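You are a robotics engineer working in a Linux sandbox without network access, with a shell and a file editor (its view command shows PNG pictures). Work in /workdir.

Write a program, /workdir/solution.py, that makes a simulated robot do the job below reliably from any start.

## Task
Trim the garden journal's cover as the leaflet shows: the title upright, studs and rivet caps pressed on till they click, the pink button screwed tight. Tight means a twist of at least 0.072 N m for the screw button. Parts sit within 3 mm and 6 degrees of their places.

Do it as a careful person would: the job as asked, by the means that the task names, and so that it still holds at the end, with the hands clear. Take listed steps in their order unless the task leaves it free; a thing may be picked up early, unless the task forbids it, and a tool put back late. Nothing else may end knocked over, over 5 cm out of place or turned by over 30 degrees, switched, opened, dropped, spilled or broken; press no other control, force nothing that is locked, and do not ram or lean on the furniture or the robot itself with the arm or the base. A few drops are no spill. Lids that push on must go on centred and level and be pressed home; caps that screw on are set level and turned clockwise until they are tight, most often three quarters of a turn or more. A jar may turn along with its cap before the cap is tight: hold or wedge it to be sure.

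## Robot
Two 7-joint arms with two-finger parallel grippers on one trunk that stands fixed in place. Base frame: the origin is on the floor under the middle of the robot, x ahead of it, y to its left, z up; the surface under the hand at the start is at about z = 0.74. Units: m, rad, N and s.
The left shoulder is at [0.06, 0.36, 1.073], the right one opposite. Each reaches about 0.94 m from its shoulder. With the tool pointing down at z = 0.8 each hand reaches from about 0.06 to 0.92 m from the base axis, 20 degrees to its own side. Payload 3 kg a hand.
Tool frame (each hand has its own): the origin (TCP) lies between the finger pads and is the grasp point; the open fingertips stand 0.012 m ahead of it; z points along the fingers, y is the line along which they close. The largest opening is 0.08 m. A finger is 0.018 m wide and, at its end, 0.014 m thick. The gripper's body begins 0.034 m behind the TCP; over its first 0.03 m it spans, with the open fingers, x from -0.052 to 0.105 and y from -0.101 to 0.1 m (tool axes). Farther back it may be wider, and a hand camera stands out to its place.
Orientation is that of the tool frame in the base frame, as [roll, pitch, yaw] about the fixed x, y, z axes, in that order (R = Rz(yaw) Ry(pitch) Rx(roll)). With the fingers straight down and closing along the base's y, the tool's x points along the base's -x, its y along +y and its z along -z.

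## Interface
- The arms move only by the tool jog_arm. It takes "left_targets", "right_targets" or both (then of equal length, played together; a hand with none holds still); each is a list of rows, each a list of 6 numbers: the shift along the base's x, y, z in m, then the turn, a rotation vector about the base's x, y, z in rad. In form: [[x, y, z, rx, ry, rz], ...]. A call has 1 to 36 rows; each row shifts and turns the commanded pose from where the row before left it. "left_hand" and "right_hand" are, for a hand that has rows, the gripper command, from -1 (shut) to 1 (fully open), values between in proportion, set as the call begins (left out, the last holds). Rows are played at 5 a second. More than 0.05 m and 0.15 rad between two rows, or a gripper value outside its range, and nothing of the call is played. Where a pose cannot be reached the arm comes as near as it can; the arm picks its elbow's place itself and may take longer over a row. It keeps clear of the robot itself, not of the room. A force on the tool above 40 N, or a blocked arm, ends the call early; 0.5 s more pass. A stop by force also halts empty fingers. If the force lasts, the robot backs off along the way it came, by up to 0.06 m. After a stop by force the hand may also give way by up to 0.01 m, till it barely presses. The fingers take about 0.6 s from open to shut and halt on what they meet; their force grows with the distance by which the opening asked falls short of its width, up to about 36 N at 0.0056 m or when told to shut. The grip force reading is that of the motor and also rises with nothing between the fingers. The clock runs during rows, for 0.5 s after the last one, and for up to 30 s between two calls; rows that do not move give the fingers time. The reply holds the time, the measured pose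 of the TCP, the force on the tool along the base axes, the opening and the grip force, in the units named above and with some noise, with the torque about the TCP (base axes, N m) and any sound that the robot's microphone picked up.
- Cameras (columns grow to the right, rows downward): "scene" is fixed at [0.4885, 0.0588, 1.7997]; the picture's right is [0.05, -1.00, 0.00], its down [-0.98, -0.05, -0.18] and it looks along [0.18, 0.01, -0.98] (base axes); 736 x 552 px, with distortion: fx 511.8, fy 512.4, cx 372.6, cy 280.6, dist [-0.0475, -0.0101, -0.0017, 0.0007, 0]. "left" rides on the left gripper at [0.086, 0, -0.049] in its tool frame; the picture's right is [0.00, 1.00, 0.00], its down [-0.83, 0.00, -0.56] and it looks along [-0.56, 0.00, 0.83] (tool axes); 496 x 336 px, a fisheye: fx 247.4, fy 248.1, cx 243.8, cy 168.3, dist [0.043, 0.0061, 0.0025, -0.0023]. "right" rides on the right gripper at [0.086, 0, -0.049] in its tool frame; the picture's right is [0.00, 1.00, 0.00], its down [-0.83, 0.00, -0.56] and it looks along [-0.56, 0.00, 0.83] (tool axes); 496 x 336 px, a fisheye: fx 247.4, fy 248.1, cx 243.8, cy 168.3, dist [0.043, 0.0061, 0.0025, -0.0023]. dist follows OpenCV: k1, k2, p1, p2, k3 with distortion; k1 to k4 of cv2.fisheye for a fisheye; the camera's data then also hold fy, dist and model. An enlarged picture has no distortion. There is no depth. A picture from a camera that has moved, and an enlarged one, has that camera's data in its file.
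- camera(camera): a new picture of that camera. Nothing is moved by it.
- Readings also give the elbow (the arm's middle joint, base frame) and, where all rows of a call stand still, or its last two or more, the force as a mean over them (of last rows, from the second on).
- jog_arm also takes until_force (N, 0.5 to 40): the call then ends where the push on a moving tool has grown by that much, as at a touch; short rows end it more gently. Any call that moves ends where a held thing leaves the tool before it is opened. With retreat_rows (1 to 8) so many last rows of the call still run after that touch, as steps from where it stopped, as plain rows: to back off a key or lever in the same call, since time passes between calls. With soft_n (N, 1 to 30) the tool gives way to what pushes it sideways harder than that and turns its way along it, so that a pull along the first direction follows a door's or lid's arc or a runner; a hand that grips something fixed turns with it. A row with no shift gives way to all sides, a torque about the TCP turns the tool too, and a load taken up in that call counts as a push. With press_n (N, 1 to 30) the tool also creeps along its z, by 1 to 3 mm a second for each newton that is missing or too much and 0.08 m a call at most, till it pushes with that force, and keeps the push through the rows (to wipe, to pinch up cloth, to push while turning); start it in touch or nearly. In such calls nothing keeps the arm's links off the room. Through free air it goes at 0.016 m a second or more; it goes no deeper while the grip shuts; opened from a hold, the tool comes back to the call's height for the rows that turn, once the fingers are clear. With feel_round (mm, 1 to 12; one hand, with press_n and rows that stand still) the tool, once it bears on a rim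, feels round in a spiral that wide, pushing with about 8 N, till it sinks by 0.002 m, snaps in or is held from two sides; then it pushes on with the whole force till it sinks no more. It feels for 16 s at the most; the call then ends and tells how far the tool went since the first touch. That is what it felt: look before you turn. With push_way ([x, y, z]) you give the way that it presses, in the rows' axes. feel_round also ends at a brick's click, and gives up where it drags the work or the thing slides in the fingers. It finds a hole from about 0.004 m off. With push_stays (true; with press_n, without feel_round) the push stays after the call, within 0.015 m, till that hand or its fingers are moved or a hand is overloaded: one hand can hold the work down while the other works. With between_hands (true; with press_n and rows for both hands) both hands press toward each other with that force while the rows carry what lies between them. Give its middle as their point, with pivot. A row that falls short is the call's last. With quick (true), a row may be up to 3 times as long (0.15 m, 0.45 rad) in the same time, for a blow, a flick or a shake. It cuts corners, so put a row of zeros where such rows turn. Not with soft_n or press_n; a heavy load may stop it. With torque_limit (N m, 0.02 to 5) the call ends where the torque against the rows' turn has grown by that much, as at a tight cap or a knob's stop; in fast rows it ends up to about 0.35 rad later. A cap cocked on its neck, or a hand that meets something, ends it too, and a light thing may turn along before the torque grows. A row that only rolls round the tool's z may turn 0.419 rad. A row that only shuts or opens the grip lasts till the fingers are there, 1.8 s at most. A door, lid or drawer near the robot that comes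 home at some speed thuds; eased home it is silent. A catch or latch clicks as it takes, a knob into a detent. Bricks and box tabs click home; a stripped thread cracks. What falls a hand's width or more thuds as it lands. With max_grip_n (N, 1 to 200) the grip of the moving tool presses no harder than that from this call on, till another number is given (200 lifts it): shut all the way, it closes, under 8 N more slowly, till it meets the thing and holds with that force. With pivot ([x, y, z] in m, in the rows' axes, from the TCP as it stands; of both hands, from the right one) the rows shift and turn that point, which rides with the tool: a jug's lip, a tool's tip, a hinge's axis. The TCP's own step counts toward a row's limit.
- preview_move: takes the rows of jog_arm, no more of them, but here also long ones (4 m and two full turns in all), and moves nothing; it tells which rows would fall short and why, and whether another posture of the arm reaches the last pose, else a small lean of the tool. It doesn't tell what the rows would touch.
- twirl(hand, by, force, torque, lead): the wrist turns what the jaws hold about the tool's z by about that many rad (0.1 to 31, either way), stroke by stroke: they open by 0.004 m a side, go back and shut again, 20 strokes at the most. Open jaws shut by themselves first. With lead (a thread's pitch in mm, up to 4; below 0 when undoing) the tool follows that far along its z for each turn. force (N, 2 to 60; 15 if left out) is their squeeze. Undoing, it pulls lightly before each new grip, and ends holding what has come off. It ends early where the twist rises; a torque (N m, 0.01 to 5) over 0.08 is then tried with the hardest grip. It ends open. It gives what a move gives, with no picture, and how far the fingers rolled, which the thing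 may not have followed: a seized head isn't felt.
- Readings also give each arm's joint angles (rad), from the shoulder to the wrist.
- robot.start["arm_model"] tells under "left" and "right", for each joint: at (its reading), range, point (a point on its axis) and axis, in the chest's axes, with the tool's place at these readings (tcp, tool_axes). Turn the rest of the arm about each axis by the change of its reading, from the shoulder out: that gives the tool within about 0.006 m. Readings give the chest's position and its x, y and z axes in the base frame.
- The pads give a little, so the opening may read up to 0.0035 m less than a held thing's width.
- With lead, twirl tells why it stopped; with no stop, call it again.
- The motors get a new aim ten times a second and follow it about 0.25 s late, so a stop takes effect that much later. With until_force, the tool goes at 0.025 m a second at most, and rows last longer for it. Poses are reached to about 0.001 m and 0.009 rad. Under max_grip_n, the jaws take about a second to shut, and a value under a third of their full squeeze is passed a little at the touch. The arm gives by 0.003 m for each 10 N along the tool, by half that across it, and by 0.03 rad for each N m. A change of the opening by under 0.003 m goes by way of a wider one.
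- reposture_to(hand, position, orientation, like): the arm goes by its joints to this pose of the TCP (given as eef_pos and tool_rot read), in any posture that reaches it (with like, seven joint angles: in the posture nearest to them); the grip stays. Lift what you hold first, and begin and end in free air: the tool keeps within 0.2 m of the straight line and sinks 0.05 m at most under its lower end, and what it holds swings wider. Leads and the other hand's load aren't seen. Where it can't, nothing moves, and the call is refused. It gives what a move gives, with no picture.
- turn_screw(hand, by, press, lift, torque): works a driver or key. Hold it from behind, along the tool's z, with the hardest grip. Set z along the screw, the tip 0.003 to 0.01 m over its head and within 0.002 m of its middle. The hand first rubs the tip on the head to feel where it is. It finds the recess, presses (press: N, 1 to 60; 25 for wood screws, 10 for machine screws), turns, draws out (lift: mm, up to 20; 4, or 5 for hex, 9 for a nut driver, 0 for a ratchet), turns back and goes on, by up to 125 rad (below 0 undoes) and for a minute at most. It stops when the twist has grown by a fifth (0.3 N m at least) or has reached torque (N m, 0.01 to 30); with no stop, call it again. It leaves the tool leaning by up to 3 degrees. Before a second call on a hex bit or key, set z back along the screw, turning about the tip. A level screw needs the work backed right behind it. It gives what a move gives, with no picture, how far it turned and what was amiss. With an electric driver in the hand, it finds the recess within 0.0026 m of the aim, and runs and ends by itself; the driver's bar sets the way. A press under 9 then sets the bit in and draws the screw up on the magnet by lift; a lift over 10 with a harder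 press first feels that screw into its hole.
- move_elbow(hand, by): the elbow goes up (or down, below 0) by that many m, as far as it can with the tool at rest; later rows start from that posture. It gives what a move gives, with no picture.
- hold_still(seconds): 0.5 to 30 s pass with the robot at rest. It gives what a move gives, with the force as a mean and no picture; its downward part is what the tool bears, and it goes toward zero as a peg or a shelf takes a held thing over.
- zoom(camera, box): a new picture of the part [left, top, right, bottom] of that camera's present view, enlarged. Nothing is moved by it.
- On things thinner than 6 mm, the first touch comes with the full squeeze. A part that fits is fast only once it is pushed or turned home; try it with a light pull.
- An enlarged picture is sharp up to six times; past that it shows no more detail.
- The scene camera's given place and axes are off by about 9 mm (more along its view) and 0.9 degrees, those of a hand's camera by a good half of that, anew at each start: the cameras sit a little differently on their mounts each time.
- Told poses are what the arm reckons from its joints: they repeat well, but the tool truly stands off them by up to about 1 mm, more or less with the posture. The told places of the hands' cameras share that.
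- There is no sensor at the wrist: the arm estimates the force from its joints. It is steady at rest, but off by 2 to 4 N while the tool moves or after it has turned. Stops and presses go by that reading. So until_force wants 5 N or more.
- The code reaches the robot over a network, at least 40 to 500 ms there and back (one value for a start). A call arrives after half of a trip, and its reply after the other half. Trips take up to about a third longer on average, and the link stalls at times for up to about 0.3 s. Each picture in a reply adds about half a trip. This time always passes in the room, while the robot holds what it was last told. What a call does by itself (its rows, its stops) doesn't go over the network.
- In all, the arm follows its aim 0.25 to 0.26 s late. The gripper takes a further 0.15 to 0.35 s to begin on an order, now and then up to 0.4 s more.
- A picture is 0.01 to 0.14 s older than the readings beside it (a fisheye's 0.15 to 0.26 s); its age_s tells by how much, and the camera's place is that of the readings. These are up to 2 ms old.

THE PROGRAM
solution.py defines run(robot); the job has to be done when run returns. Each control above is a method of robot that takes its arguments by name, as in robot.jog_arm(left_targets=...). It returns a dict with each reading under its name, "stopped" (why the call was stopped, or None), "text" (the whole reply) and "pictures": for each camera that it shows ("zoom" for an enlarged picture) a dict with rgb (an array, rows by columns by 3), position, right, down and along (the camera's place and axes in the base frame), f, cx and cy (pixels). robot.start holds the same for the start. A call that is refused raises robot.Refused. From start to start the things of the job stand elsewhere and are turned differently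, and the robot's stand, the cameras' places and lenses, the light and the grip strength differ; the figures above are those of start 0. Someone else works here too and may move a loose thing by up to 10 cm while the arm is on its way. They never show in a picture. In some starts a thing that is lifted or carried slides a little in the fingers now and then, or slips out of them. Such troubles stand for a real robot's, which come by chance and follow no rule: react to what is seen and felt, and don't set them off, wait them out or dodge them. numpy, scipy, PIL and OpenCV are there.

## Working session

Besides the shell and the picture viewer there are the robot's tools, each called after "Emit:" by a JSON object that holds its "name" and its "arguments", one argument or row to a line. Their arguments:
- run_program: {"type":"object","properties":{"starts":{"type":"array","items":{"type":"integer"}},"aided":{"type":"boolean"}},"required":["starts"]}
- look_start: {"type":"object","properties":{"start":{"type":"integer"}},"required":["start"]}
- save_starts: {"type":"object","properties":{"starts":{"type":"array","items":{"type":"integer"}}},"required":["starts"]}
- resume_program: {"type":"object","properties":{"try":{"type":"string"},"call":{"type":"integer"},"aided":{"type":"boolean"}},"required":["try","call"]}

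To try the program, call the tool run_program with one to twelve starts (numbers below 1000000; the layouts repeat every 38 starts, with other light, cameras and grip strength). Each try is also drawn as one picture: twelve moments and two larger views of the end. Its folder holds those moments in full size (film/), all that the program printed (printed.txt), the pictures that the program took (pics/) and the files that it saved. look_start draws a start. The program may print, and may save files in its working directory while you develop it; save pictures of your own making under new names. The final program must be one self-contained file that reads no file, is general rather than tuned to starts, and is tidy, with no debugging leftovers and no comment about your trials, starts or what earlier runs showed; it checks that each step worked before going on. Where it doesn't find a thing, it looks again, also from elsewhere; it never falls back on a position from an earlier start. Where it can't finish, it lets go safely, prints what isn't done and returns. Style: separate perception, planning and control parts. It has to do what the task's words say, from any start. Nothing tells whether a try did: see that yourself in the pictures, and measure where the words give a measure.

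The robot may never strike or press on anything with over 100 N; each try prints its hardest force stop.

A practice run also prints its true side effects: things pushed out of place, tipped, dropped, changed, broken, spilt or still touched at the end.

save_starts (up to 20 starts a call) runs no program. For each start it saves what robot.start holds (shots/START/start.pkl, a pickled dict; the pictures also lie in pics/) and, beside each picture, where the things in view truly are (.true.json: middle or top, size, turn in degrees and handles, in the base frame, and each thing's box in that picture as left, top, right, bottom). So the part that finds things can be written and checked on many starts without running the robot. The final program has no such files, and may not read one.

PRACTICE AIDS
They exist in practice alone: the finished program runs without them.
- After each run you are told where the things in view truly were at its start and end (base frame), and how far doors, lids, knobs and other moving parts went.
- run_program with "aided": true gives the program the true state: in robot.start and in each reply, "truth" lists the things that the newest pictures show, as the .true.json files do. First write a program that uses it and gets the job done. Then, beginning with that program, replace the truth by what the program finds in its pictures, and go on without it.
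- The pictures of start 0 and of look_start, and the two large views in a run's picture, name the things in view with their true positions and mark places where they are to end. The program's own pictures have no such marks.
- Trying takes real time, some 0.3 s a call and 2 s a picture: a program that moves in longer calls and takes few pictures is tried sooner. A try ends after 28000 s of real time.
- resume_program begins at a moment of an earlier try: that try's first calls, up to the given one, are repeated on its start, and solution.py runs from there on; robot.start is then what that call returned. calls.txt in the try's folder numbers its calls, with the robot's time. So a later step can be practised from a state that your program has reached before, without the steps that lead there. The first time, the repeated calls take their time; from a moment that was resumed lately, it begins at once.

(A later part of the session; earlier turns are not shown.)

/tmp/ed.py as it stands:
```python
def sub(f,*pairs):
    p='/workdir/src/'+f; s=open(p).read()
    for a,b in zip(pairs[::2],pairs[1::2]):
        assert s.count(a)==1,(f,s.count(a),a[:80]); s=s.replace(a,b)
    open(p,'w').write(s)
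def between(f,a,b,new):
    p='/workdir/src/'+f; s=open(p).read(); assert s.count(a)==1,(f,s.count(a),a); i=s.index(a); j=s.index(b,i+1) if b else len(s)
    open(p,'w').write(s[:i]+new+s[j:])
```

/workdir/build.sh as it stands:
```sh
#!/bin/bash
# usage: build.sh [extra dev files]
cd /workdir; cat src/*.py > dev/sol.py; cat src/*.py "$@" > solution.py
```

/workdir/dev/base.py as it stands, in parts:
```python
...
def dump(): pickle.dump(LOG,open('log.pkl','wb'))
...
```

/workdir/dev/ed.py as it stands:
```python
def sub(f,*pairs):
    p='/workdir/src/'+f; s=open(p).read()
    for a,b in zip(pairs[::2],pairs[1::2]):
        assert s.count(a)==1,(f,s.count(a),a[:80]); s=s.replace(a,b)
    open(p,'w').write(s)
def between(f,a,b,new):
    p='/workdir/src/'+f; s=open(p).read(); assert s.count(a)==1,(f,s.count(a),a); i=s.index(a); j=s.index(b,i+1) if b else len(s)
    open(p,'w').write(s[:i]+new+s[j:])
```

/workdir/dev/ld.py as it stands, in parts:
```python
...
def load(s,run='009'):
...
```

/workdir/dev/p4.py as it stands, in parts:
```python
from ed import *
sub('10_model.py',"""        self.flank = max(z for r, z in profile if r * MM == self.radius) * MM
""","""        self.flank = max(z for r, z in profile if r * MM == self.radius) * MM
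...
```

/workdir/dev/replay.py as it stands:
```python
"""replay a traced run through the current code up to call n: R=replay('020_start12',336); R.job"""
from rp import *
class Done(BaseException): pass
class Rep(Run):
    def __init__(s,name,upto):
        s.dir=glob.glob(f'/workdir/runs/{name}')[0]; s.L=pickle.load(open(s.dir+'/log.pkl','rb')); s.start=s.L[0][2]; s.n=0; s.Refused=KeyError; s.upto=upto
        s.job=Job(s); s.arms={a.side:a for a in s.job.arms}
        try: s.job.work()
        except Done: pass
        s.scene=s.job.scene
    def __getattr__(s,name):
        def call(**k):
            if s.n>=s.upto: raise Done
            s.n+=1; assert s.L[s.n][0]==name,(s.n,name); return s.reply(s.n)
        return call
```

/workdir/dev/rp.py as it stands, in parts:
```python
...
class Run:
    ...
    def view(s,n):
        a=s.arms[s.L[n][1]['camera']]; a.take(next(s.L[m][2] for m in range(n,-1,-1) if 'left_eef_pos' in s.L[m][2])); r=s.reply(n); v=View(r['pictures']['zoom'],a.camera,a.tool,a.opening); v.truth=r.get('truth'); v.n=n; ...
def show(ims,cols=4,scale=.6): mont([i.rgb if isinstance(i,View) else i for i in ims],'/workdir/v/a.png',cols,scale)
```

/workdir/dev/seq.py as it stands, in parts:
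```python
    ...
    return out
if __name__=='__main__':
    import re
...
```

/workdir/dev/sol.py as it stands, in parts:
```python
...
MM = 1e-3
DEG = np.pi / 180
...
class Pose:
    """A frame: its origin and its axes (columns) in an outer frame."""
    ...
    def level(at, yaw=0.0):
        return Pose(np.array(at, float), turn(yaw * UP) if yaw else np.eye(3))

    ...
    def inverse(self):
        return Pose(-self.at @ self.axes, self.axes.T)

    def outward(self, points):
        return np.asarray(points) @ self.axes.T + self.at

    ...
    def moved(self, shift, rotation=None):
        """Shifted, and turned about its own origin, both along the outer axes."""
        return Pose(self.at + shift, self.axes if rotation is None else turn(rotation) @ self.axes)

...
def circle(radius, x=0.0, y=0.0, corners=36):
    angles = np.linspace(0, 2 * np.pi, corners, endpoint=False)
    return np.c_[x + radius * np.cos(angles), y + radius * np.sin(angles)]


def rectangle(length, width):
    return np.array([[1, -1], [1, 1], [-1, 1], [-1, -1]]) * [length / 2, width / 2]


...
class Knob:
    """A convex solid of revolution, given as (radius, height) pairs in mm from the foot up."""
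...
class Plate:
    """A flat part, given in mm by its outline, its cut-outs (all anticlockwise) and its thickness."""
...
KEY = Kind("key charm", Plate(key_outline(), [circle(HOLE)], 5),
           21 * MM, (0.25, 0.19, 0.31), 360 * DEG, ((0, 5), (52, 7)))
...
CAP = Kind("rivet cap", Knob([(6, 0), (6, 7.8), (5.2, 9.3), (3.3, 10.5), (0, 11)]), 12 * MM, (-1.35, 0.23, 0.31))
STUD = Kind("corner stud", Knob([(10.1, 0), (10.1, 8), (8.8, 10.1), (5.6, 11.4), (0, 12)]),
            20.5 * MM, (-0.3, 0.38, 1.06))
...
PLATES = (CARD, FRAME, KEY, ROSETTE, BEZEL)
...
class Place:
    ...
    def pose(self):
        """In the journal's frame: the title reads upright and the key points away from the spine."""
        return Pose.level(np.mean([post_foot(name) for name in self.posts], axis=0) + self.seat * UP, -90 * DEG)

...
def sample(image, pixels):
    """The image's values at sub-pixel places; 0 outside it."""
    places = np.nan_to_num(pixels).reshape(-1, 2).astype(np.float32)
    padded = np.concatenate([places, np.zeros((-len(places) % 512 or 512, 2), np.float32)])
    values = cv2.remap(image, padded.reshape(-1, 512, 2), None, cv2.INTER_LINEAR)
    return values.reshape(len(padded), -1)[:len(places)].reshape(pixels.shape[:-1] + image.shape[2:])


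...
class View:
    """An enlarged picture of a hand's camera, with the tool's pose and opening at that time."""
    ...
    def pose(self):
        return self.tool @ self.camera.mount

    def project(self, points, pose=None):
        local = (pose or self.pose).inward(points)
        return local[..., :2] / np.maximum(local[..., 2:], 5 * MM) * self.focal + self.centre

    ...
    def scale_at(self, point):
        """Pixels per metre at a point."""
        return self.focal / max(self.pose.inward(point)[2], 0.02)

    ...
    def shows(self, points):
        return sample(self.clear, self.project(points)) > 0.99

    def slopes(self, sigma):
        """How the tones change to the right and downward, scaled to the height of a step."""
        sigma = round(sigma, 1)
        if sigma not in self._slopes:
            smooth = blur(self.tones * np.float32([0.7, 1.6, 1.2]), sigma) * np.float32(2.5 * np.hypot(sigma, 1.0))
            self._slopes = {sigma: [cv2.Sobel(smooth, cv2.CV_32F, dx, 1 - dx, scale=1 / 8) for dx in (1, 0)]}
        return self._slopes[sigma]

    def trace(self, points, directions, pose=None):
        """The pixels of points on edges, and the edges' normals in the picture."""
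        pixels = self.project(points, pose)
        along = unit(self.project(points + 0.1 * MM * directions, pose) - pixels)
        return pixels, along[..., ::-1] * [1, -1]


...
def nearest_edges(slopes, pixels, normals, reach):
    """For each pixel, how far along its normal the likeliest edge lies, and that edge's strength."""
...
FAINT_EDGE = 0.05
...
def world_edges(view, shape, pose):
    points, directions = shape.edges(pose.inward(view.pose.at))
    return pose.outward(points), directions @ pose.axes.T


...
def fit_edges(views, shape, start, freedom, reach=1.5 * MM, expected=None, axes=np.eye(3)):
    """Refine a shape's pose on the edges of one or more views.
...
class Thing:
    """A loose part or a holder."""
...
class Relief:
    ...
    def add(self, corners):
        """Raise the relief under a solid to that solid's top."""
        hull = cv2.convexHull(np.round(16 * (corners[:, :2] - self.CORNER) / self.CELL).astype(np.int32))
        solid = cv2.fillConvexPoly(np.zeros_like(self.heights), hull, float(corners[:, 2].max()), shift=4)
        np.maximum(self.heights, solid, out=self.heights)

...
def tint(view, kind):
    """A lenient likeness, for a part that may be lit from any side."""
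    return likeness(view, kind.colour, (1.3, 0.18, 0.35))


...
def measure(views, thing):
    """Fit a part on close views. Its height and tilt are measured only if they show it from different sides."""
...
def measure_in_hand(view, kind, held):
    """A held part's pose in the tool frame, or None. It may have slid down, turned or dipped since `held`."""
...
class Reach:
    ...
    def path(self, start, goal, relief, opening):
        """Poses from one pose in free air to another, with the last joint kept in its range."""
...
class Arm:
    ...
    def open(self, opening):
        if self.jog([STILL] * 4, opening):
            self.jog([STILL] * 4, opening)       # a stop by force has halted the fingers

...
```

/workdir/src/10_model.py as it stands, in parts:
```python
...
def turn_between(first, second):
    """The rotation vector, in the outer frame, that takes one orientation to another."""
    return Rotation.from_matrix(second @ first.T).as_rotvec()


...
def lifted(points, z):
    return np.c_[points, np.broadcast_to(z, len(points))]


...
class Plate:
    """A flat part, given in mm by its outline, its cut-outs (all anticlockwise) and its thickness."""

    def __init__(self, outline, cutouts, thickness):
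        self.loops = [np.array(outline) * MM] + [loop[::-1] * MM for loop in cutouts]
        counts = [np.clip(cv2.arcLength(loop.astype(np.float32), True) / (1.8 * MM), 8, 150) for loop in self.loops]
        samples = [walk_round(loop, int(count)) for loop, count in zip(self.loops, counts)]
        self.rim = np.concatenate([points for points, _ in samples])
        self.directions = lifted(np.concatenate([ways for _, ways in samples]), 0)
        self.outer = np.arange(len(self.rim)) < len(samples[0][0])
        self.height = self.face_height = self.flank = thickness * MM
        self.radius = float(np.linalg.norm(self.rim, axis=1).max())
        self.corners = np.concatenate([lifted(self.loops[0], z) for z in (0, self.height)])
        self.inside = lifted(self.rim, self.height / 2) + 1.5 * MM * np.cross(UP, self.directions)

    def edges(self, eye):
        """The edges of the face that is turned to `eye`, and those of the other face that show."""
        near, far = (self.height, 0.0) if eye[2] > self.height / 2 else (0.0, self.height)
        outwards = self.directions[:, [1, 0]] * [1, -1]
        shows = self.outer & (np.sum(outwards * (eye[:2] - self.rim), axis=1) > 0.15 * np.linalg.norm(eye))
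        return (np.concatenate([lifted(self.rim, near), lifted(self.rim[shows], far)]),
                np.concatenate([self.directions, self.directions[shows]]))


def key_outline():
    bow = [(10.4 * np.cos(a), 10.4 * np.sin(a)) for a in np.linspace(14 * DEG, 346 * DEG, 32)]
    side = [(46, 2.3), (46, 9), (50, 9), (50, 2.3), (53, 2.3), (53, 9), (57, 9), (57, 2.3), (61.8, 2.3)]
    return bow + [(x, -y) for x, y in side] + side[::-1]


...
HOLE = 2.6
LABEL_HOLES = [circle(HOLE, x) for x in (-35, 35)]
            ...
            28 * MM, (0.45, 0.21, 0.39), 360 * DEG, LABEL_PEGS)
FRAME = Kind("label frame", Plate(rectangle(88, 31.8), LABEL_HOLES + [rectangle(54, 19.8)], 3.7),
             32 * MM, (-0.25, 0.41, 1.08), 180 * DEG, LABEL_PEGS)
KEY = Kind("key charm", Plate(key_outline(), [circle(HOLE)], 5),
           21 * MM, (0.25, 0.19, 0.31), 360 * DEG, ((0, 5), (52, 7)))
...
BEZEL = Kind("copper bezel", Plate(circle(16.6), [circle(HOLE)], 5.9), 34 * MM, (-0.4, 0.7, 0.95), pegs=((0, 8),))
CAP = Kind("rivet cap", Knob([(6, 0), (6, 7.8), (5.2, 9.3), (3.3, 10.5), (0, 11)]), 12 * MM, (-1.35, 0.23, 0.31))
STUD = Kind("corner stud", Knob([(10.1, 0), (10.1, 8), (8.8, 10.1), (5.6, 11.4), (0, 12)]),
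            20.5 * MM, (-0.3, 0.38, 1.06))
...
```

```bash
cd /workdir/dev; cat > margins.py <<'EOF'
from replay import *
import sol
out=[]
fe=sol.fit_edges; last=[None]
def f(*a,**k): last[0]=fe(*a,**k); return last[0]
sol.fit_edges=f
mh=sol.measure_in_hand
def m(v,kind,held):
    r=mh(v,kind,held); out.append(('hand',kind.name,last[0].support,name)); return r
sol.measure_in_hand=m
def hc(views,kind,pose):
    points = pose.outward(kind.shape.inside)
    tints = np.concatenate([sample(tint(view, kind), view.project(points))[view.shows(points)] for view in views])
    out.append(('colour'+('-on' if pose.at[2]>.775 else ''),kind.name,np.median(tints),name)); return np.sum(tints > 0.55) > len(tints) / 2
sol.has_colour=hc
me=sol.measure
def mm(views,thing):
    r=me(views,thing); out.append(('meas'+('-on' if thing.pose.at[2]>.775 else ''),thing.kind.name,r.score if r else 0,name)); return r
sol.measure=mm
ti=sol.title_ink
def tt(v,p):
    r=ti(v,p); out.append(('ink max','card',max(r),name)); out.append(('ink diff','card',abs(r[0]-r[1]),name)); return r
sol.title_ink=tt
names=sorted(os.path.basename(d) for d in glob.glob('/workdir/runs/03[24]_*'))
for name in names[int(sys.argv[1])::2]:
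    try: Rep(name,9999)
    except Exception as e: print(name,repr(e)[:100])
pickle.dump(out,open(f'/tmp/marg{sys.argv[1]}.pkl','wb'))
EOF
cat > marg2.py <<'EOF'
import pickle,collections,numpy as np
D=collections.defaultdict(list)
for i in (0,1):
    for a,k,v,n in pickle.load(open(f'/tmp/marg{i}.pkl','rb')): D[a,k].append((round(float(v),2),n[9:]))
for key in sorted(D):
    v=sorted(D[key]); print(*key,len(v),'med',v[len(v)//2][0],*v[:3])
EOF
python3 margins.py 0 & python3 margins.py 1; wait; python3 marg2.py
```

```text
Still running in the background as job /tmp/bash_jobs.1000/9fc478a75fe7 (pid 8930).
```

```bash
cat /tmp/bash_jobs.1000/9fc478a75fe7/std{out,err}
```

```text
Setback: the hand met something beside the part.
Setback: stopped in row 14 (left hand): the held thing left the tool; the commanded pose is now the measured one.
Setback: the part did not come up with the fingers.
Setback: stopped in row 13 (left hand): the held thing left the tool; the commanded pose is now the measured one.
Setback: the part did not come up with the fingers.
Setback: the part did not come up with the fingers.
Setback: the part did not come up with the fingers.
Setback: stopped in row 7 (left hand): the held thing left the tool; the commanded pose is now the measured one.
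colour copper bezel 20 med 0.86 (0.82, '95') (0.83, '23') (0.84, '89')
colour corner stud 72 med 0.96 (0.93, '22') (0.94, '116') (0.94, '22')
colour key charm 16 med 0.96 (0.94, '117') (0.94, '21') (0.94, '22')
colour label frame 19 med 0.94 (0.89, '117') (0.89, '22') (0.9, '89')
colour lace rosette 18 med 0.97 (0.95, '117') (0.95, '89') (0.95, '89')
colour rivet cap 55 med 0.95 (0.92, '23') (0.93, '120') (0.93, '120')
colour screw button 19 med 0.99 (0.91, '117') (0.96, '117') (0.98, '115')
colour title card 16 med 1.0 (0.97, '117') (0.99, '116') (0.99, '120')
colour-on copper bezel 16 med 0.89 (0.83, '89') (0.86, '120') (0.87, '22')
colour-on key charm 16 med 0.94 (0.9, '117') (0.91, '21') (0.91, '22')
colour-on label frame 16 med 0.95 (0.94, '120') (0.94, '89') (0.95, '116')
colour-on lace rosette 16 med 0.98 (0.96, '116') (0.96, '117') (0.96, '120')
colour-on rivet cap 2 med 0.93 (0.93, '115') (0.93, '115')
colour-on screw button 16 med 0.99 (0.98, '115') (0.98, '117') (0.98, '21')
colour-on title card 16 med 1.0 (0.99, '117') (0.99, '120') (0.99, '89')
hand copper bezel 17 med 0.97 (0.94, '22') (0.95, '115') (0.95, '116')
hand corner stud 72 med 0.96 (0.82, '91') (0.86, '90') (0.88, '21')
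hand key charm 19 med 0.75 (0.56, '20') (0.59, '94') (0.62, '90')
hand label frame 17 med 0.8 (0.71, '23') (0.76, '94') (0.77, '22')
hand lace rosette 18 med 0.95 (0.9, '93') (0.92, '93') (0.93, '120')
hand rivet cap 63 med 1.0 (0.74, '20') (0.78, '116') (0.83, '117')
hand screw button 30 med 1.0 (0.84, '89') (0.92, '117') (0.94, '116')
hand title card 16 med 0.98 (0.92, '117') (0.96, '116') (0.96, '95')
ink diff card 32 med 0.19 (0.14, '20') (0.14, '91') (0.15, '117')
ink max card 32 med 0.22 (0.17, '94') (0.18, '117') (0.18, '91')
meas copper bezel 20 med 0.91 (0.8, '20') (0.86, '116') (0.86, '22')
meas corner stud 72 med 0.78 (0.55, '92') (0.59, '90') (0.6, '117')
meas key charm 16 med 0.75 (0.66, '21') (0.68, '89') (0.68, '95')
meas label frame 19 med 0.87 (0.68, '94') (0.74, '117') (0.75, '117')
meas lace rosette 18 med 0.96 (0.78, '95') (0.82, '89') (0.84, '115')
meas rivet cap 55 med 0.97 (0.74, '117') (0.78, '22') (0.83, '90')
meas screw button 19 med 0.97 (0.77, '92') (0.87, '93') (0.93, '89')
meas title card 16 med 0.97 (0.86, '120') (0.88, '22') (0.9, '93')
meas-on copper bezel 16 med 0.84 (0.77, '94') (0.79, '93') (0.8, '120')
meas-on key charm 16 med 0.68 (0.59, '20') (0.59, '89') (0.61, '93')
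meas-on label frame 16 med 0.76 (0.64, '20') (0.64, '90') (0.64, '94')
meas-on lace rosette 16 med 0.97 (0.7, '117') (0.95, '116') (0.95, '92')
meas-on rivet cap 2 med 0.94 (0.85, '115') (0.94, '115')
meas-on screw button 16 med 0.94 (0.87, '115') (0.87, '88') (0.91, '94')
meas-on title card 16 med 0.95 (0.87, '116') (0.89, '120') (0.89, '23')
```

```bash
cd /workdir/dev; cat > w2.py <<'EOF'
from replay import *
import sol
got=[]
def sup(view,shape,pose):
    scale=view.scale_at(pose.at); slope=view.slopes(max(.8,.25*.4*MM*scale))
    p,d=world_edges(view,shape,pose); px,nr=view.trace(p,d); span=max(2,.4*MM*scale)
    g,s=nearest_edges(slope,px,nr,span); clear=sample(view.clear,px)>.99
    lo=np.clip(px.min(0)-15,0,495).astype(int); hi=np.clip(px.max(0)+15,0,496).astype(int); k=600/max(hi-lo)
    im=np.zeros((604,604,3),np.uint8); c=cv2.resize(view.rgb[lo[1]:hi[1],lo[0]:hi[0]],None,fx=k,fy=k,interpolation=cv2.INTER_CUBIC); im[:c.shape[0],:c.shape[1]]=c
    im=(255*(im/255)**.7).astype(np.uint8)
    for q,a,b,cl in zip(px,g,s,clear):
        if cl: cv2.circle(im,tuple(((q-lo+.5)*k).astype(int)),2,(255,0,0) if b<=FAINT_EDGE else (0,255,0) if abs(a)<max(1,.25*MM*scale) else (255,255,0),-1)
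    return im
mh=sol.measure_in_hand
def m(v,kind,held):
    r=mh(v,kind,held)
    if kind is KEY: got.append(sup(v,kind.shape,v.tool@r))
    return r
sol.measure_in_hand=m
me=sol.measure
def mm(views,thing):
    r=me(views,thing)
    if thing.kind is KEY: got.extend(sup(v,KEY.shape,r.pose) for v in views)
    return r
sol.measure=mm
Rep('034_start20',120); show(got,3,.8)
EOF
python3 w2.py
```

```text
(no output)
```

View /workdir/v/a.png

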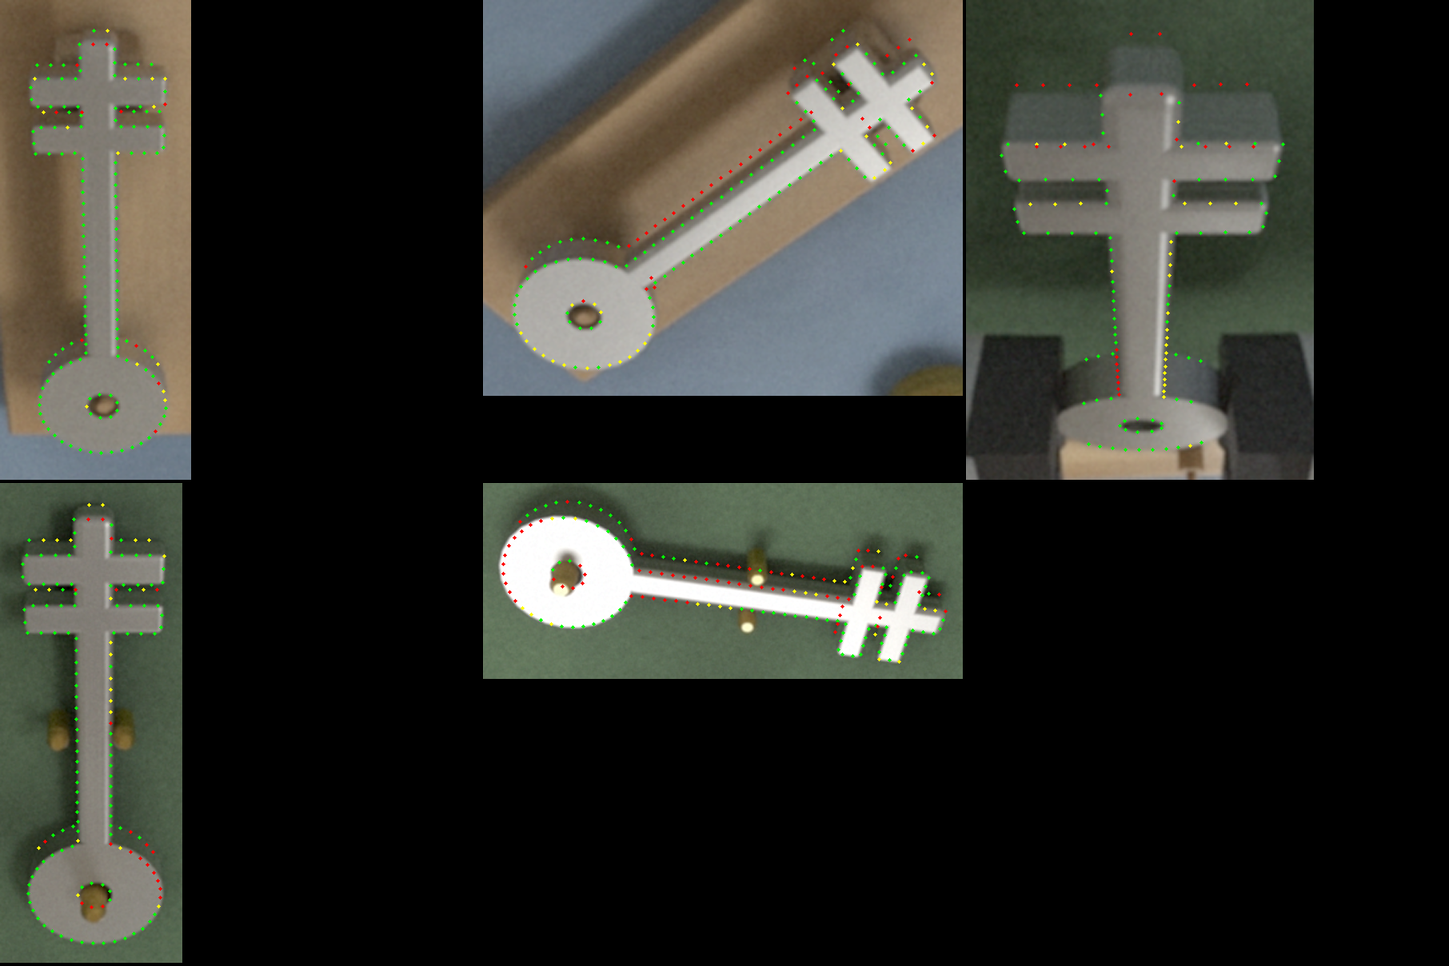

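```bash
cd /workdir/dev; cat > w3.py <<'EOF'
from replay import *
import sol
got=[]
def pk(v): return (v.rgb,v.focal,v.centre,v.camera.mount.at,v.camera.mount.axes,v.camera.table_tones,v.tool.at,v.tool.axes,v.opening,v.screens)
mh=sol.measure_in_hand
def m(v,kind,held):
    r=mh(v,kind,held); p=v.tool@r
    got.append((kind.name,'hand',[pk(v)],p.at,p.axes))
    return r
sol.measure_in_hand=m
me=sol.measure
def mm(views,thing):
    r=me(views,thing)
    if r: got.append((thing.kind.name,'on' if r.pose.at[2]>.775 else 'off',[pk(v) for v in views],r.pose.at,r.pose.axes))
    if r and thing.kind is KEY and r.pose.at[2]>.775: raise Done
    return r
sol.measure=mm
for name in ['034_start20','032_start94','032_start90','032_start89','032_start93','034_start21','032_start95','034_start23'][int(sys.argv[1])::2]: Rep(name,999)
pickle.dump(got,open(f'/tmp/kv{sys.argv[1]}.pkl','wb'))
EOF
python3 w3.py 0 & python3 w3.py 1; wait
cat > w4.py <<'EOF'
from rp import *
import types
def up(t):
    rgb,f,c,ma,mx,tt,ta,tx,o,sc=t
    return View(dict(rgb=rgb,f=f,cx=c[0],cy=c[1]),types.SimpleNamespace(mount=Pose(ma,mx),table_tones=tt),Pose(ta,tx),o,sc)
ALL=[(k,w,[up(v) for v in vs],Pose(a,x)) for i in (0,1) for k,w,vs,a,x in pickle.load(open(f'/tmp/kv{i}.pkl','rb'))]
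class KP(Plate):
    def edges(s,eye):
        p,d=Plate.edges(s,eye); sh=p[:,0]>s.R
        p[sh,2]=np.where(p[sh,2]>MM,s.height-s.top,s.bot); return p,d
def key(q):
    R,w,top,bot,a,b,c,d,tip,T,hole,H=q
    a0=np.arcsin(w/R); bow=[(R*np.cos(t),R*np.sin(t)) for t in np.linspace(a0,2*np.pi-a0,32)]
    side=[(a,w),(a,T),(b,T),(b,w),(c,w),(c,T),(d,T),(d,w),(tip,w)]
    s=KP(bow+[(x,-y) for x,y in side]+side[::-1],[circle(hole)],H); s.R=R*MM; s.top=top*MM; s.bot=bot*MM; return s
def frame(q):
    L,W,l,w,H,hole=q; return Plate(rectangle(L,W),[circle(hole,x) for x in (-35,35)]+[rectangle(l,w)],H)
if __name__=='__main__':
  name,make,q={'k':('key charm',key,[10.4,2.2,.3,.5,46,50,53,57,61.8,9,2.6,5]),'f':('label frame',frame,[88,31.8,54,19.8,3.7,2.6])}[sys.argv[1]]
  D=[x for x in ALL if x[0]==name]; q=np.array(q,float)
  def ev(q):
    s=make(q); return np.array([fit_edges(vs,s,p,[MM,MM,MM,2*DEG,2*DEG,2*DEG],.8*MM).support for k,w,vs,p in D])
  best=ev(q).mean(); print(best); t0=time.time()
  for step in (.3,.15,.15):
    for i in range(len(q)):
        for sg in (1,-1):
            r=q.copy(); r[i]+=sg*step; e=ev(r).mean()
            if e>best+.001: best,q=e,r; break
    print(step,round(best,3),[round(float(x),2) for x in q],round(time.time()-t0),flush=True)
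  e=ev(q)
  for w in ('off','hand','on'): print(w,[round(float(a),2) for a,x in zip(e,D) if x[1]==w])
EOF
python3 w4.py k > /tmp/k.txt & python3 w4.py f; wait; cat /tmp/k.txt
```

```text
0.7886863272115084
0.3 0.826 [88.0, 31.8, 54.3, 19.8, 3.4, 2.9] 3
0.15 0.842 [88.0, 31.95, 54.3, 19.8, 3.25, 2.9] 7
0.15 0.851 [88.0, 31.95, 54.3, 19.95, 3.1, 2.75] 11
off [0.94, 0.92, 0.87, 0.95, 0.69, 0.86, 0.91, 0.92]
hand [0.83, 0.85, 0.81, 0.92, 0.83, 0.91, 0.85, 0.8]
on [0.77, 0.7, 0.82, 0.83, 0.83, 0.89, 0.9, 0.82]
0.7110279174351825
0.3 0.774 [10.7, 2.5, 0.6, 0.5, 46.0, 50.0, 53.0, 57.0, 61.8, 9.0, 2.6, 5.0] 9
0.15 0.807 [10.55, 2.35, 0.6, 0.5, 46.0, 50.0, 53.0, 57.0, 61.95, 9.0, 2.45, 5.0] 20
0.15 0.807 [10.55, 2.35, 0.6, 0.5, 46.0, 50.0, 53.0, 57.0, 61.95, 9.0, 2.45, 5.0] 33
off [0.8, 0.86, 0.87, 0.86, 0.83, 0.81, 0.75, 0.88]
hand [0.7, 0.67, 0.69, 0.86, 0.89, 0.84, 0.64, 0.85, 0.85, 0.91, 0.84]
on [0.75, 0.85, 0.74, 0.87, 0.71, 0.79, 0.88, 0.8]
```

```bash
cd /workdir/dev; cat > w5.py <<'EOF'
from replay import *
import sol
got=[]
def pk(v): return (v.rgb,v.focal,v.centre,v.camera.mount.at,v.camera.mount.axes,v.camera.table_tones,v.tool.at,v.tool.axes,v.opening,v.screens)
me=sol.measure
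def mm(views,thing):
    r=me(views,thing)
    if r and r.kind is STUD: got.append((thing.kind.name,r.score,[pk(v) for v in views],r.pose.at,r.pose.axes))
    return r
sol.measure=mm
for name in ['032_start92','032_start90','032_start95','034_start20'][int(sys.argv[1])::2]: Rep(name,999)
pickle.dump(got,open(f'/tmp/sv{sys.argv[1]}.pkl','wb'))
EOF
python3 w5.py 0 & python3 w5.py 1; wait
cat > w6.py <<'EOF'
from w4 import *
src=open('w2.py').read(); exec(src[src.index('def sup'):src.index('mh=sol')])
D=[(k,w,[up(v) for v in vs],Pose(a,x)) for i in (0,1) for k,w,vs,a,x in pickle.load(open(f'/tmp/sv{i}.pkl','rb'))]
D.sort(key=lambda x:x[1]); print([round(x[1],2) for x in D])
show([sup(v,STUD.shape,x[3]) for x in D[:4] for v in x[2][:2]],4,.55)
EOF
python3 w6.py
```

```text
Setback: stopped in row 7 (left hand): the held thing left the tool; the commanded pose is now the measured one.
[np.float64(0.55), np.float64(0.59), np.float64(0.61), np.float64(0.71), np.float64(0.72), np.float64(0.73), np.float64(0.74), np.float64(0.75), np.float64(0.77), np.float64(0.78), np.float64(0.79), np.float64(0.79), np.float64(0.82), np.float64(0.84), np.float64(0.87), np.float64(0.89)]
```

View /workdir/v/a.png

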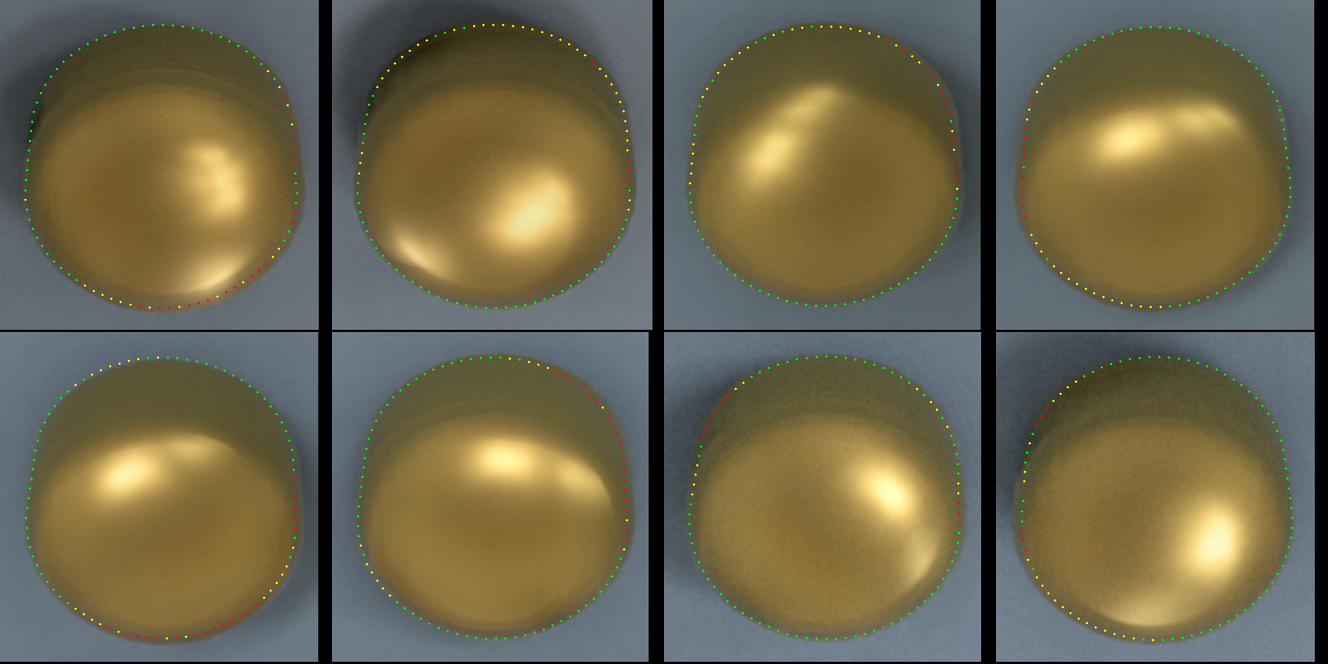

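```bash
cd /workdir/dev; cat > w5.py <<'EOF'
from replay import *
import sol
got=[]
def pk(v): return (v.rgb,v.focal,v.centre,v.camera.mount.at,v.camera.mount.axes,v.camera.table_tones,v.tool.at,v.tool.axes,v.opening,v.screens)
me=sol.measure
def mm(views,thing):
    r=me(views,thing)
    if r: got.append((thing.kind.name,'on' if r.pose.at[2]>.775 else 'off',[pk(v) for v in views],r.pose.at,r.pose.axes,thing.pose.at,thing.pose.axes,name))
    return r
sol.measure=mm
mh=sol.measure_in_hand
def m(v,kind,held):
    r=mh(v,kind,held); p=v.tool@r; e=v.tool@held
    got.append((kind.name,'hand',[pk(v)],p.at,p.axes,e.at,e.axes,name))
    return r
sol.measure_in_hand=m
for name in ['032_start92','032_start90','032_start116','034_start20','034_start21','034_start22'][int(sys.argv[1])::2]: Rep(name,999)
pickle.dump(got,open(f'/tmp/sv{sys.argv[1]}.pkl','wb'))
EOF
python3 w5.py 0 & python3 w5.py 1; wait
cat > w6.py <<'EOF'
from w4 import *
ALL=[(k,w,[up(v) for v in vs],Pose(a,x),Pose(ea,ex),n) for i in (0,1) for k,w,vs,a,x,ea,ex,n in pickle.load(open(f'/tmp/sv{i}.pkl','rb'))]
if __name__=='__main__':
 for kind,q in {'0':[(STUD,[10.1,10.1,8,8.8,10.1,5.6,11.4,12])],'1':[(CAP,[6,6,7.8,5.2,9.3,3.3,10.5,11])]}[sys.argv[1]]:
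  make=lambda q:Knob([(q[0],0),*np.reshape(q[1:-1],(-1,2)),(0,q[-1])])
  D=[x for x in ALL if x[0]==kind.name and x[1]=='off']; q=np.array(q,float)
  def ev(q):
    s=make(q); return np.array([fit_edges(x[2],s,Pose.level(x[3].at),[MM,MM,MM,.1*DEG,.1*DEG,2*DEG],.8*MM).support for x in D])
  def hand(q):
    k=replace(kind,shape=make(q)); o=[]
    for x in ALL:
        if x[0]==kind.name and x[1]=='hand':
            v=x[2][0]; h=v.tool.inverse()@x[4]; o.append((measure_in_hand(v,k,h).at-h.at)*1e3)
    print('hand shift',np.round(np.median(o,0),2).tolist(),np.round(np.std(o,0),2).tolist())
  best=ev(q).mean(); print(kind.name,best); hand(q)
  for step in (.2,.1,.1):
    for i in range(len(q)):
        for sg in (1,-1):
            r=q.copy(); r[i]+=sg*step; e=ev(r).mean()
            if e>best+.001: best,q=e,r; break
    print(kind.name,step,round(best,3),[round(float(x),2) for x in q],np.sort(ev(q))[:3].round(2).tolist(),flush=True)
  hand(q)
EOF
python3 w6.py 0 > /tmp/k.txt & python3 w6.py 1; wait; cat /tmp/k.txt
```

```text
Setback: stopped in row 7 (left hand): the held thing left the tool; the commanded pose is now the measured one.
rivet cap 0.94093567251462
hand shift [0.28, 0.0, -0.56] [0.16, 0.02, 0.36]
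rivet cap 0.2 0.983 [6.2, 6.0, 8.0, 5.2, 9.3, 3.3, 10.5, 11.0] [0.84, 0.9, 0.97]
rivet cap 0.1 0.983 [6.2, 6.0, 8.0, 5.2, 9.3, 3.3, 10.5, 11.0] [0.84, 0.9, 0.97]
rivet cap 0.1 0.983 [6.2, 6.0, 8.0, 5.2, 9.3, 3.3, 10.5, 11.0] [0.84, 0.9, 0.97]
hand shift [0.22, -0.0, -0.68] [0.12, 0.02, 0.35]
corner stud 0.7537777777777778
hand shift [0.14, 0.0, -0.27] [0.07, 0.03, 0.36]
corner stud 0.2 0.94 [10.3, 10.3, 7.8, 9.0, 10.1, 5.6, 11.4, 12.0] [0.68, 0.72, 0.8]
corner stud 0.1 0.943 [10.3, 10.3, 7.7, 9.0, 10.1, 5.6, 11.4, 12.0] [0.69, 0.7, 0.81]
corner stud 0.1 0.943 [10.3, 10.3, 7.7, 9.0, 10.1, 5.6, 11.4, 12.0] [0.69, 0.7, 0.81]
hand shift [0.02, 0.0, -0.12] [0.05, 0.04, 0.35]
```

```bash
cd /workdir/dev; cat > w7.py <<'EOF'
from w6 import *
import collections, sol
R=collections.defaultdict(list); fe=sol.fit_edges; last=[0]
def f(*a,**k): last[0]=fe(*a,**k); return last[0]
sol.fit_edges=f
for k,w,vs,p,e,n in ALL:
    kind=K[k]
    if kind not in (KEY,FRAME,STUD,CAP): continue
    if w=='hand':
        h=vs[0].tool.inverse()@e; r=measure_in_hand(vs[0],kind,h); R[k,w].append([last[0].support,*(r.at-h.at)*1e3,np.linalg.norm(turn_between(r.axes,h.axes))/DEG])
    else:
        r=measure(vs,Thing(kind,e)); R[k,w].append([r.score,*(r.pose.at-e.at)*1e3,r.pose.tilt/DEG])
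for key in sorted(R):
    a=np.array(R[key]); print(*key,'sup %.2f min %.2f'%(a[:,0].mean(),a[:,0].min()),'shift',np.median(a[:,1:4],0).round(2).tolist(),'tilt %.1f max %.1f'%(np.median(a[:,4]),a[:,4].max()))
EOF
python3 w7.py > /tmp/old.txt; cat > /tmp/e.py <<'EOF'
import sys; sys.path.insert(0,'/workdir/dev')
from ed import *
sub('10_model.py','''    """A flat part, given in mm by its outline, its cut-outs (all anticlockwise) and its thickness."""

    def __init__(self, outline, cutouts, thickness):
''','''    """A flat part, given in mm by its outline, its cut-outs (all anticlockwise) and its thickness.

    Beyond x = `bevel_from`, the edges of both faces lie `bevel` nearer to each other.
    """

    def __init__(self, outline, cutouts, thickness, bevel=0.0, bevel_from=-np.inf):
''',
'''        self.radius = float(np.linalg.norm(self.rim''','''        self.bevel = bevel * MM * (self.rim[:, 0] > bevel_from * MM)
        self.radius = float(np.linalg.norm(self.rim''',
'''        near, far = (self.height, 0.0) if eye[2] > self.height / 2 else (0.0, self.height)
''','''        near = self.height - self.bevel if eye[2] > self.height / 2 else self.bevel
''',
'lifted(self.rim[shows], far)]','lifted(self.rim, self.height - near)[shows]]',
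'''(10.4 * np.cos(a), 10.4 * np.sin(a)) for a in np.linspace(14 * DEG, 346 * DEG, 32)''','''(10.5 * np.cos(a), 10.5 * np.sin(a)) for a in np.linspace(13 * DEG, 347 * DEG, 32)''',
'(61.8, 2.3)','(62, 2.3)',
'[circle(HOLE)], 5),','[circle(HOLE)], 5, bevel=0.5, bevel_from=10.5),',
'rectangle(88, 31.8), LABEL_HOLES + [rectangle(54, 19.8)], 3.7)','rectangle(88, 32), LABEL_HOLES + [rectangle(54.2, 20)], 3.8, bevel=0.3)',
'Knob([(6, 0), (6, 7.8), (5.2, 9.3),','Knob([(6.1, 0), (6.1, 7.8), (5.2, 9.3),',
'Knob([(10.1, 0), (10.1, 8), (8.8, 10.1),','Knob([(10.3, 0), (10.3, 7.9), (9, 10.1),')
EOF
python3 /tmp/e.py; ../build.sh; python3 w7.py > /tmp/new.txt; paste -d'\n' /tmp/old.txt /tmp/new.txt
```

```text
corner stud hand sup 0.95 min 0.86 shift [0.14, 0.0, -0.27] tilt 1.3 max 2.2
corner stud hand sup 0.96 min 0.87 shift [0.02, 0.0, -0.12] tilt 0.7 max 1.6
corner stud off sup 0.76 min 0.55 shift [0.1, 0.14, -0.57] tilt 2.0 max 4.9
corner stud off sup 0.93 min 0.68 shift [0.08, 0.22, -0.99] tilt 1.9 max 4.7
key charm hand sup 0.73 min 0.56 shift [-0.13, -0.03, -0.41] tilt 2.5 max 7.6
key charm hand sup 0.82 min 0.68 shift [0.62, -0.03, -0.75] tilt 0.7 max 6.7
key charm off sup 0.74 min 0.66 shift [0.08, 0.46, -0.69] tilt 0.8 max 1.2
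key charm off sup 0.82 min 0.74 shift [-0.02, 0.32, -0.47] tilt 0.6 max 1.0
key charm on sup 0.68 min 0.59 shift [-0.35, 0.16, -0.35] tilt 1.0 max 1.3
key charm on sup 0.79 min 0.66 shift [-0.34, 0.12, -0.41] tilt 0.5 max 1.0
label frame hand sup 0.79 min 0.77 shift [0.61, -0.01, -0.89] tilt 0.6 max 0.9
label frame hand sup 0.83 min 0.79 shift [0.3, -0.01, -0.82] tilt 0.4 max 1.0
label frame off sup 0.89 min 0.86 shift [-0.16, -0.6, -0.68] tilt 0.2 max 0.5
label frame off sup 0.87 min 0.83 shift [-0.04, -0.75, -0.67] tilt 0.5 max 0.9
label frame on sup 0.73 min 0.64 shift [0.07, -0.16, 0.14] tilt 1.0 max 1.5
label frame on sup 0.79 min 0.70 shift [0.13, -0.35, -0.11] tilt 0.5 max 0.7
rivet cap hand sup 0.97 min 0.74 shift [0.28, 0.0, -0.56] tilt 2.2 max 2.9
rivet cap hand sup 0.98 min 0.83 shift [0.26, -0.0, -0.58] tilt 2.0 max 2.6
rivet cap off sup 0.95 min 0.78 shift [0.2, -0.21, -0.77] tilt 4.1 max 10.0
rivet cap off sup 0.98 min 0.82 shift [0.3, -0.17, -0.72] tilt 0.9 max 2.0
```

```bash
cd /workdir/dev; cat > w8.py <<'EOF'
from w6 import *
import collections, sol
R=collections.defaultdict(list); seen=set()
for k,w,vs,p,e,n in ALL:
    kind=K[k]
    if kind in PLATES and w=='off': new=measure(vs,Thing(kind,e)).pose.at-p.at
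    if kind in PLATES and w=='hand' and (k,n) not in seen:
        seen.add((k,n)); h=vs[0].tool.inverse()@e.moved(new); r=measure_in_hand(vs[0],kind,h); R[k].append('(%.1f %.1f y%.0f t%.0f)'%(*((r.at-h.at)*1e3)[[0,2]],h.yaw/DEG,180-h.tilt/DEG))
for k in R: print(k,*R[k])
EOF
python3 w8.py
```

```text
title card (0.3 -0.4 y-180 t0) (0.2 -0.1 y180 t0) (-0.4 0.2 y180 t0) (0.7 -0.9 y180 t0) (1.0 -1.3 y180 t0) (0.6 -0.7 y-180 t0)
label frame (0.8 -0.6 y0 t0) (0.3 -0.8 y0 t0) (-0.3 0.4 y0 t0) (0.3 -0.6 y-0 t0) (0.2 -0.8 y0 t0) (0.6 -1.2 y-0 t0)
key charm (0.5 -0.5 y0 t0) (0.4 -0.6 y0 t0) (0.0 -0.2 y-0 t0) (0.6 -0.8 y-180 t0) (0.7 -0.9 y-0 t15) (0.8 -0.5 y0 t0)
lace rosette (0.3 -0.6 y120 t0) (0.3 -0.3 y150 t0) (-0.3 0.9 y150 t0) (0.3 -1.0 y120 t0) (0.7 0.2 y120 t0) (0.7 -0.6 y150 t0)
copper bezel (-0.5 -1.0 y120 t0) (0.6 -0.7 y130 t0) (0.1 -0.2 y110 t0) (0.1 -0.6 y130 t0) (0.3 -0.5 y170 t0) (0.3 -0.7 y120 t0)
```

```bash
cd /workdir; ./build.sh dev/trace.py dev/drop.py
```

```text
(no output)
```

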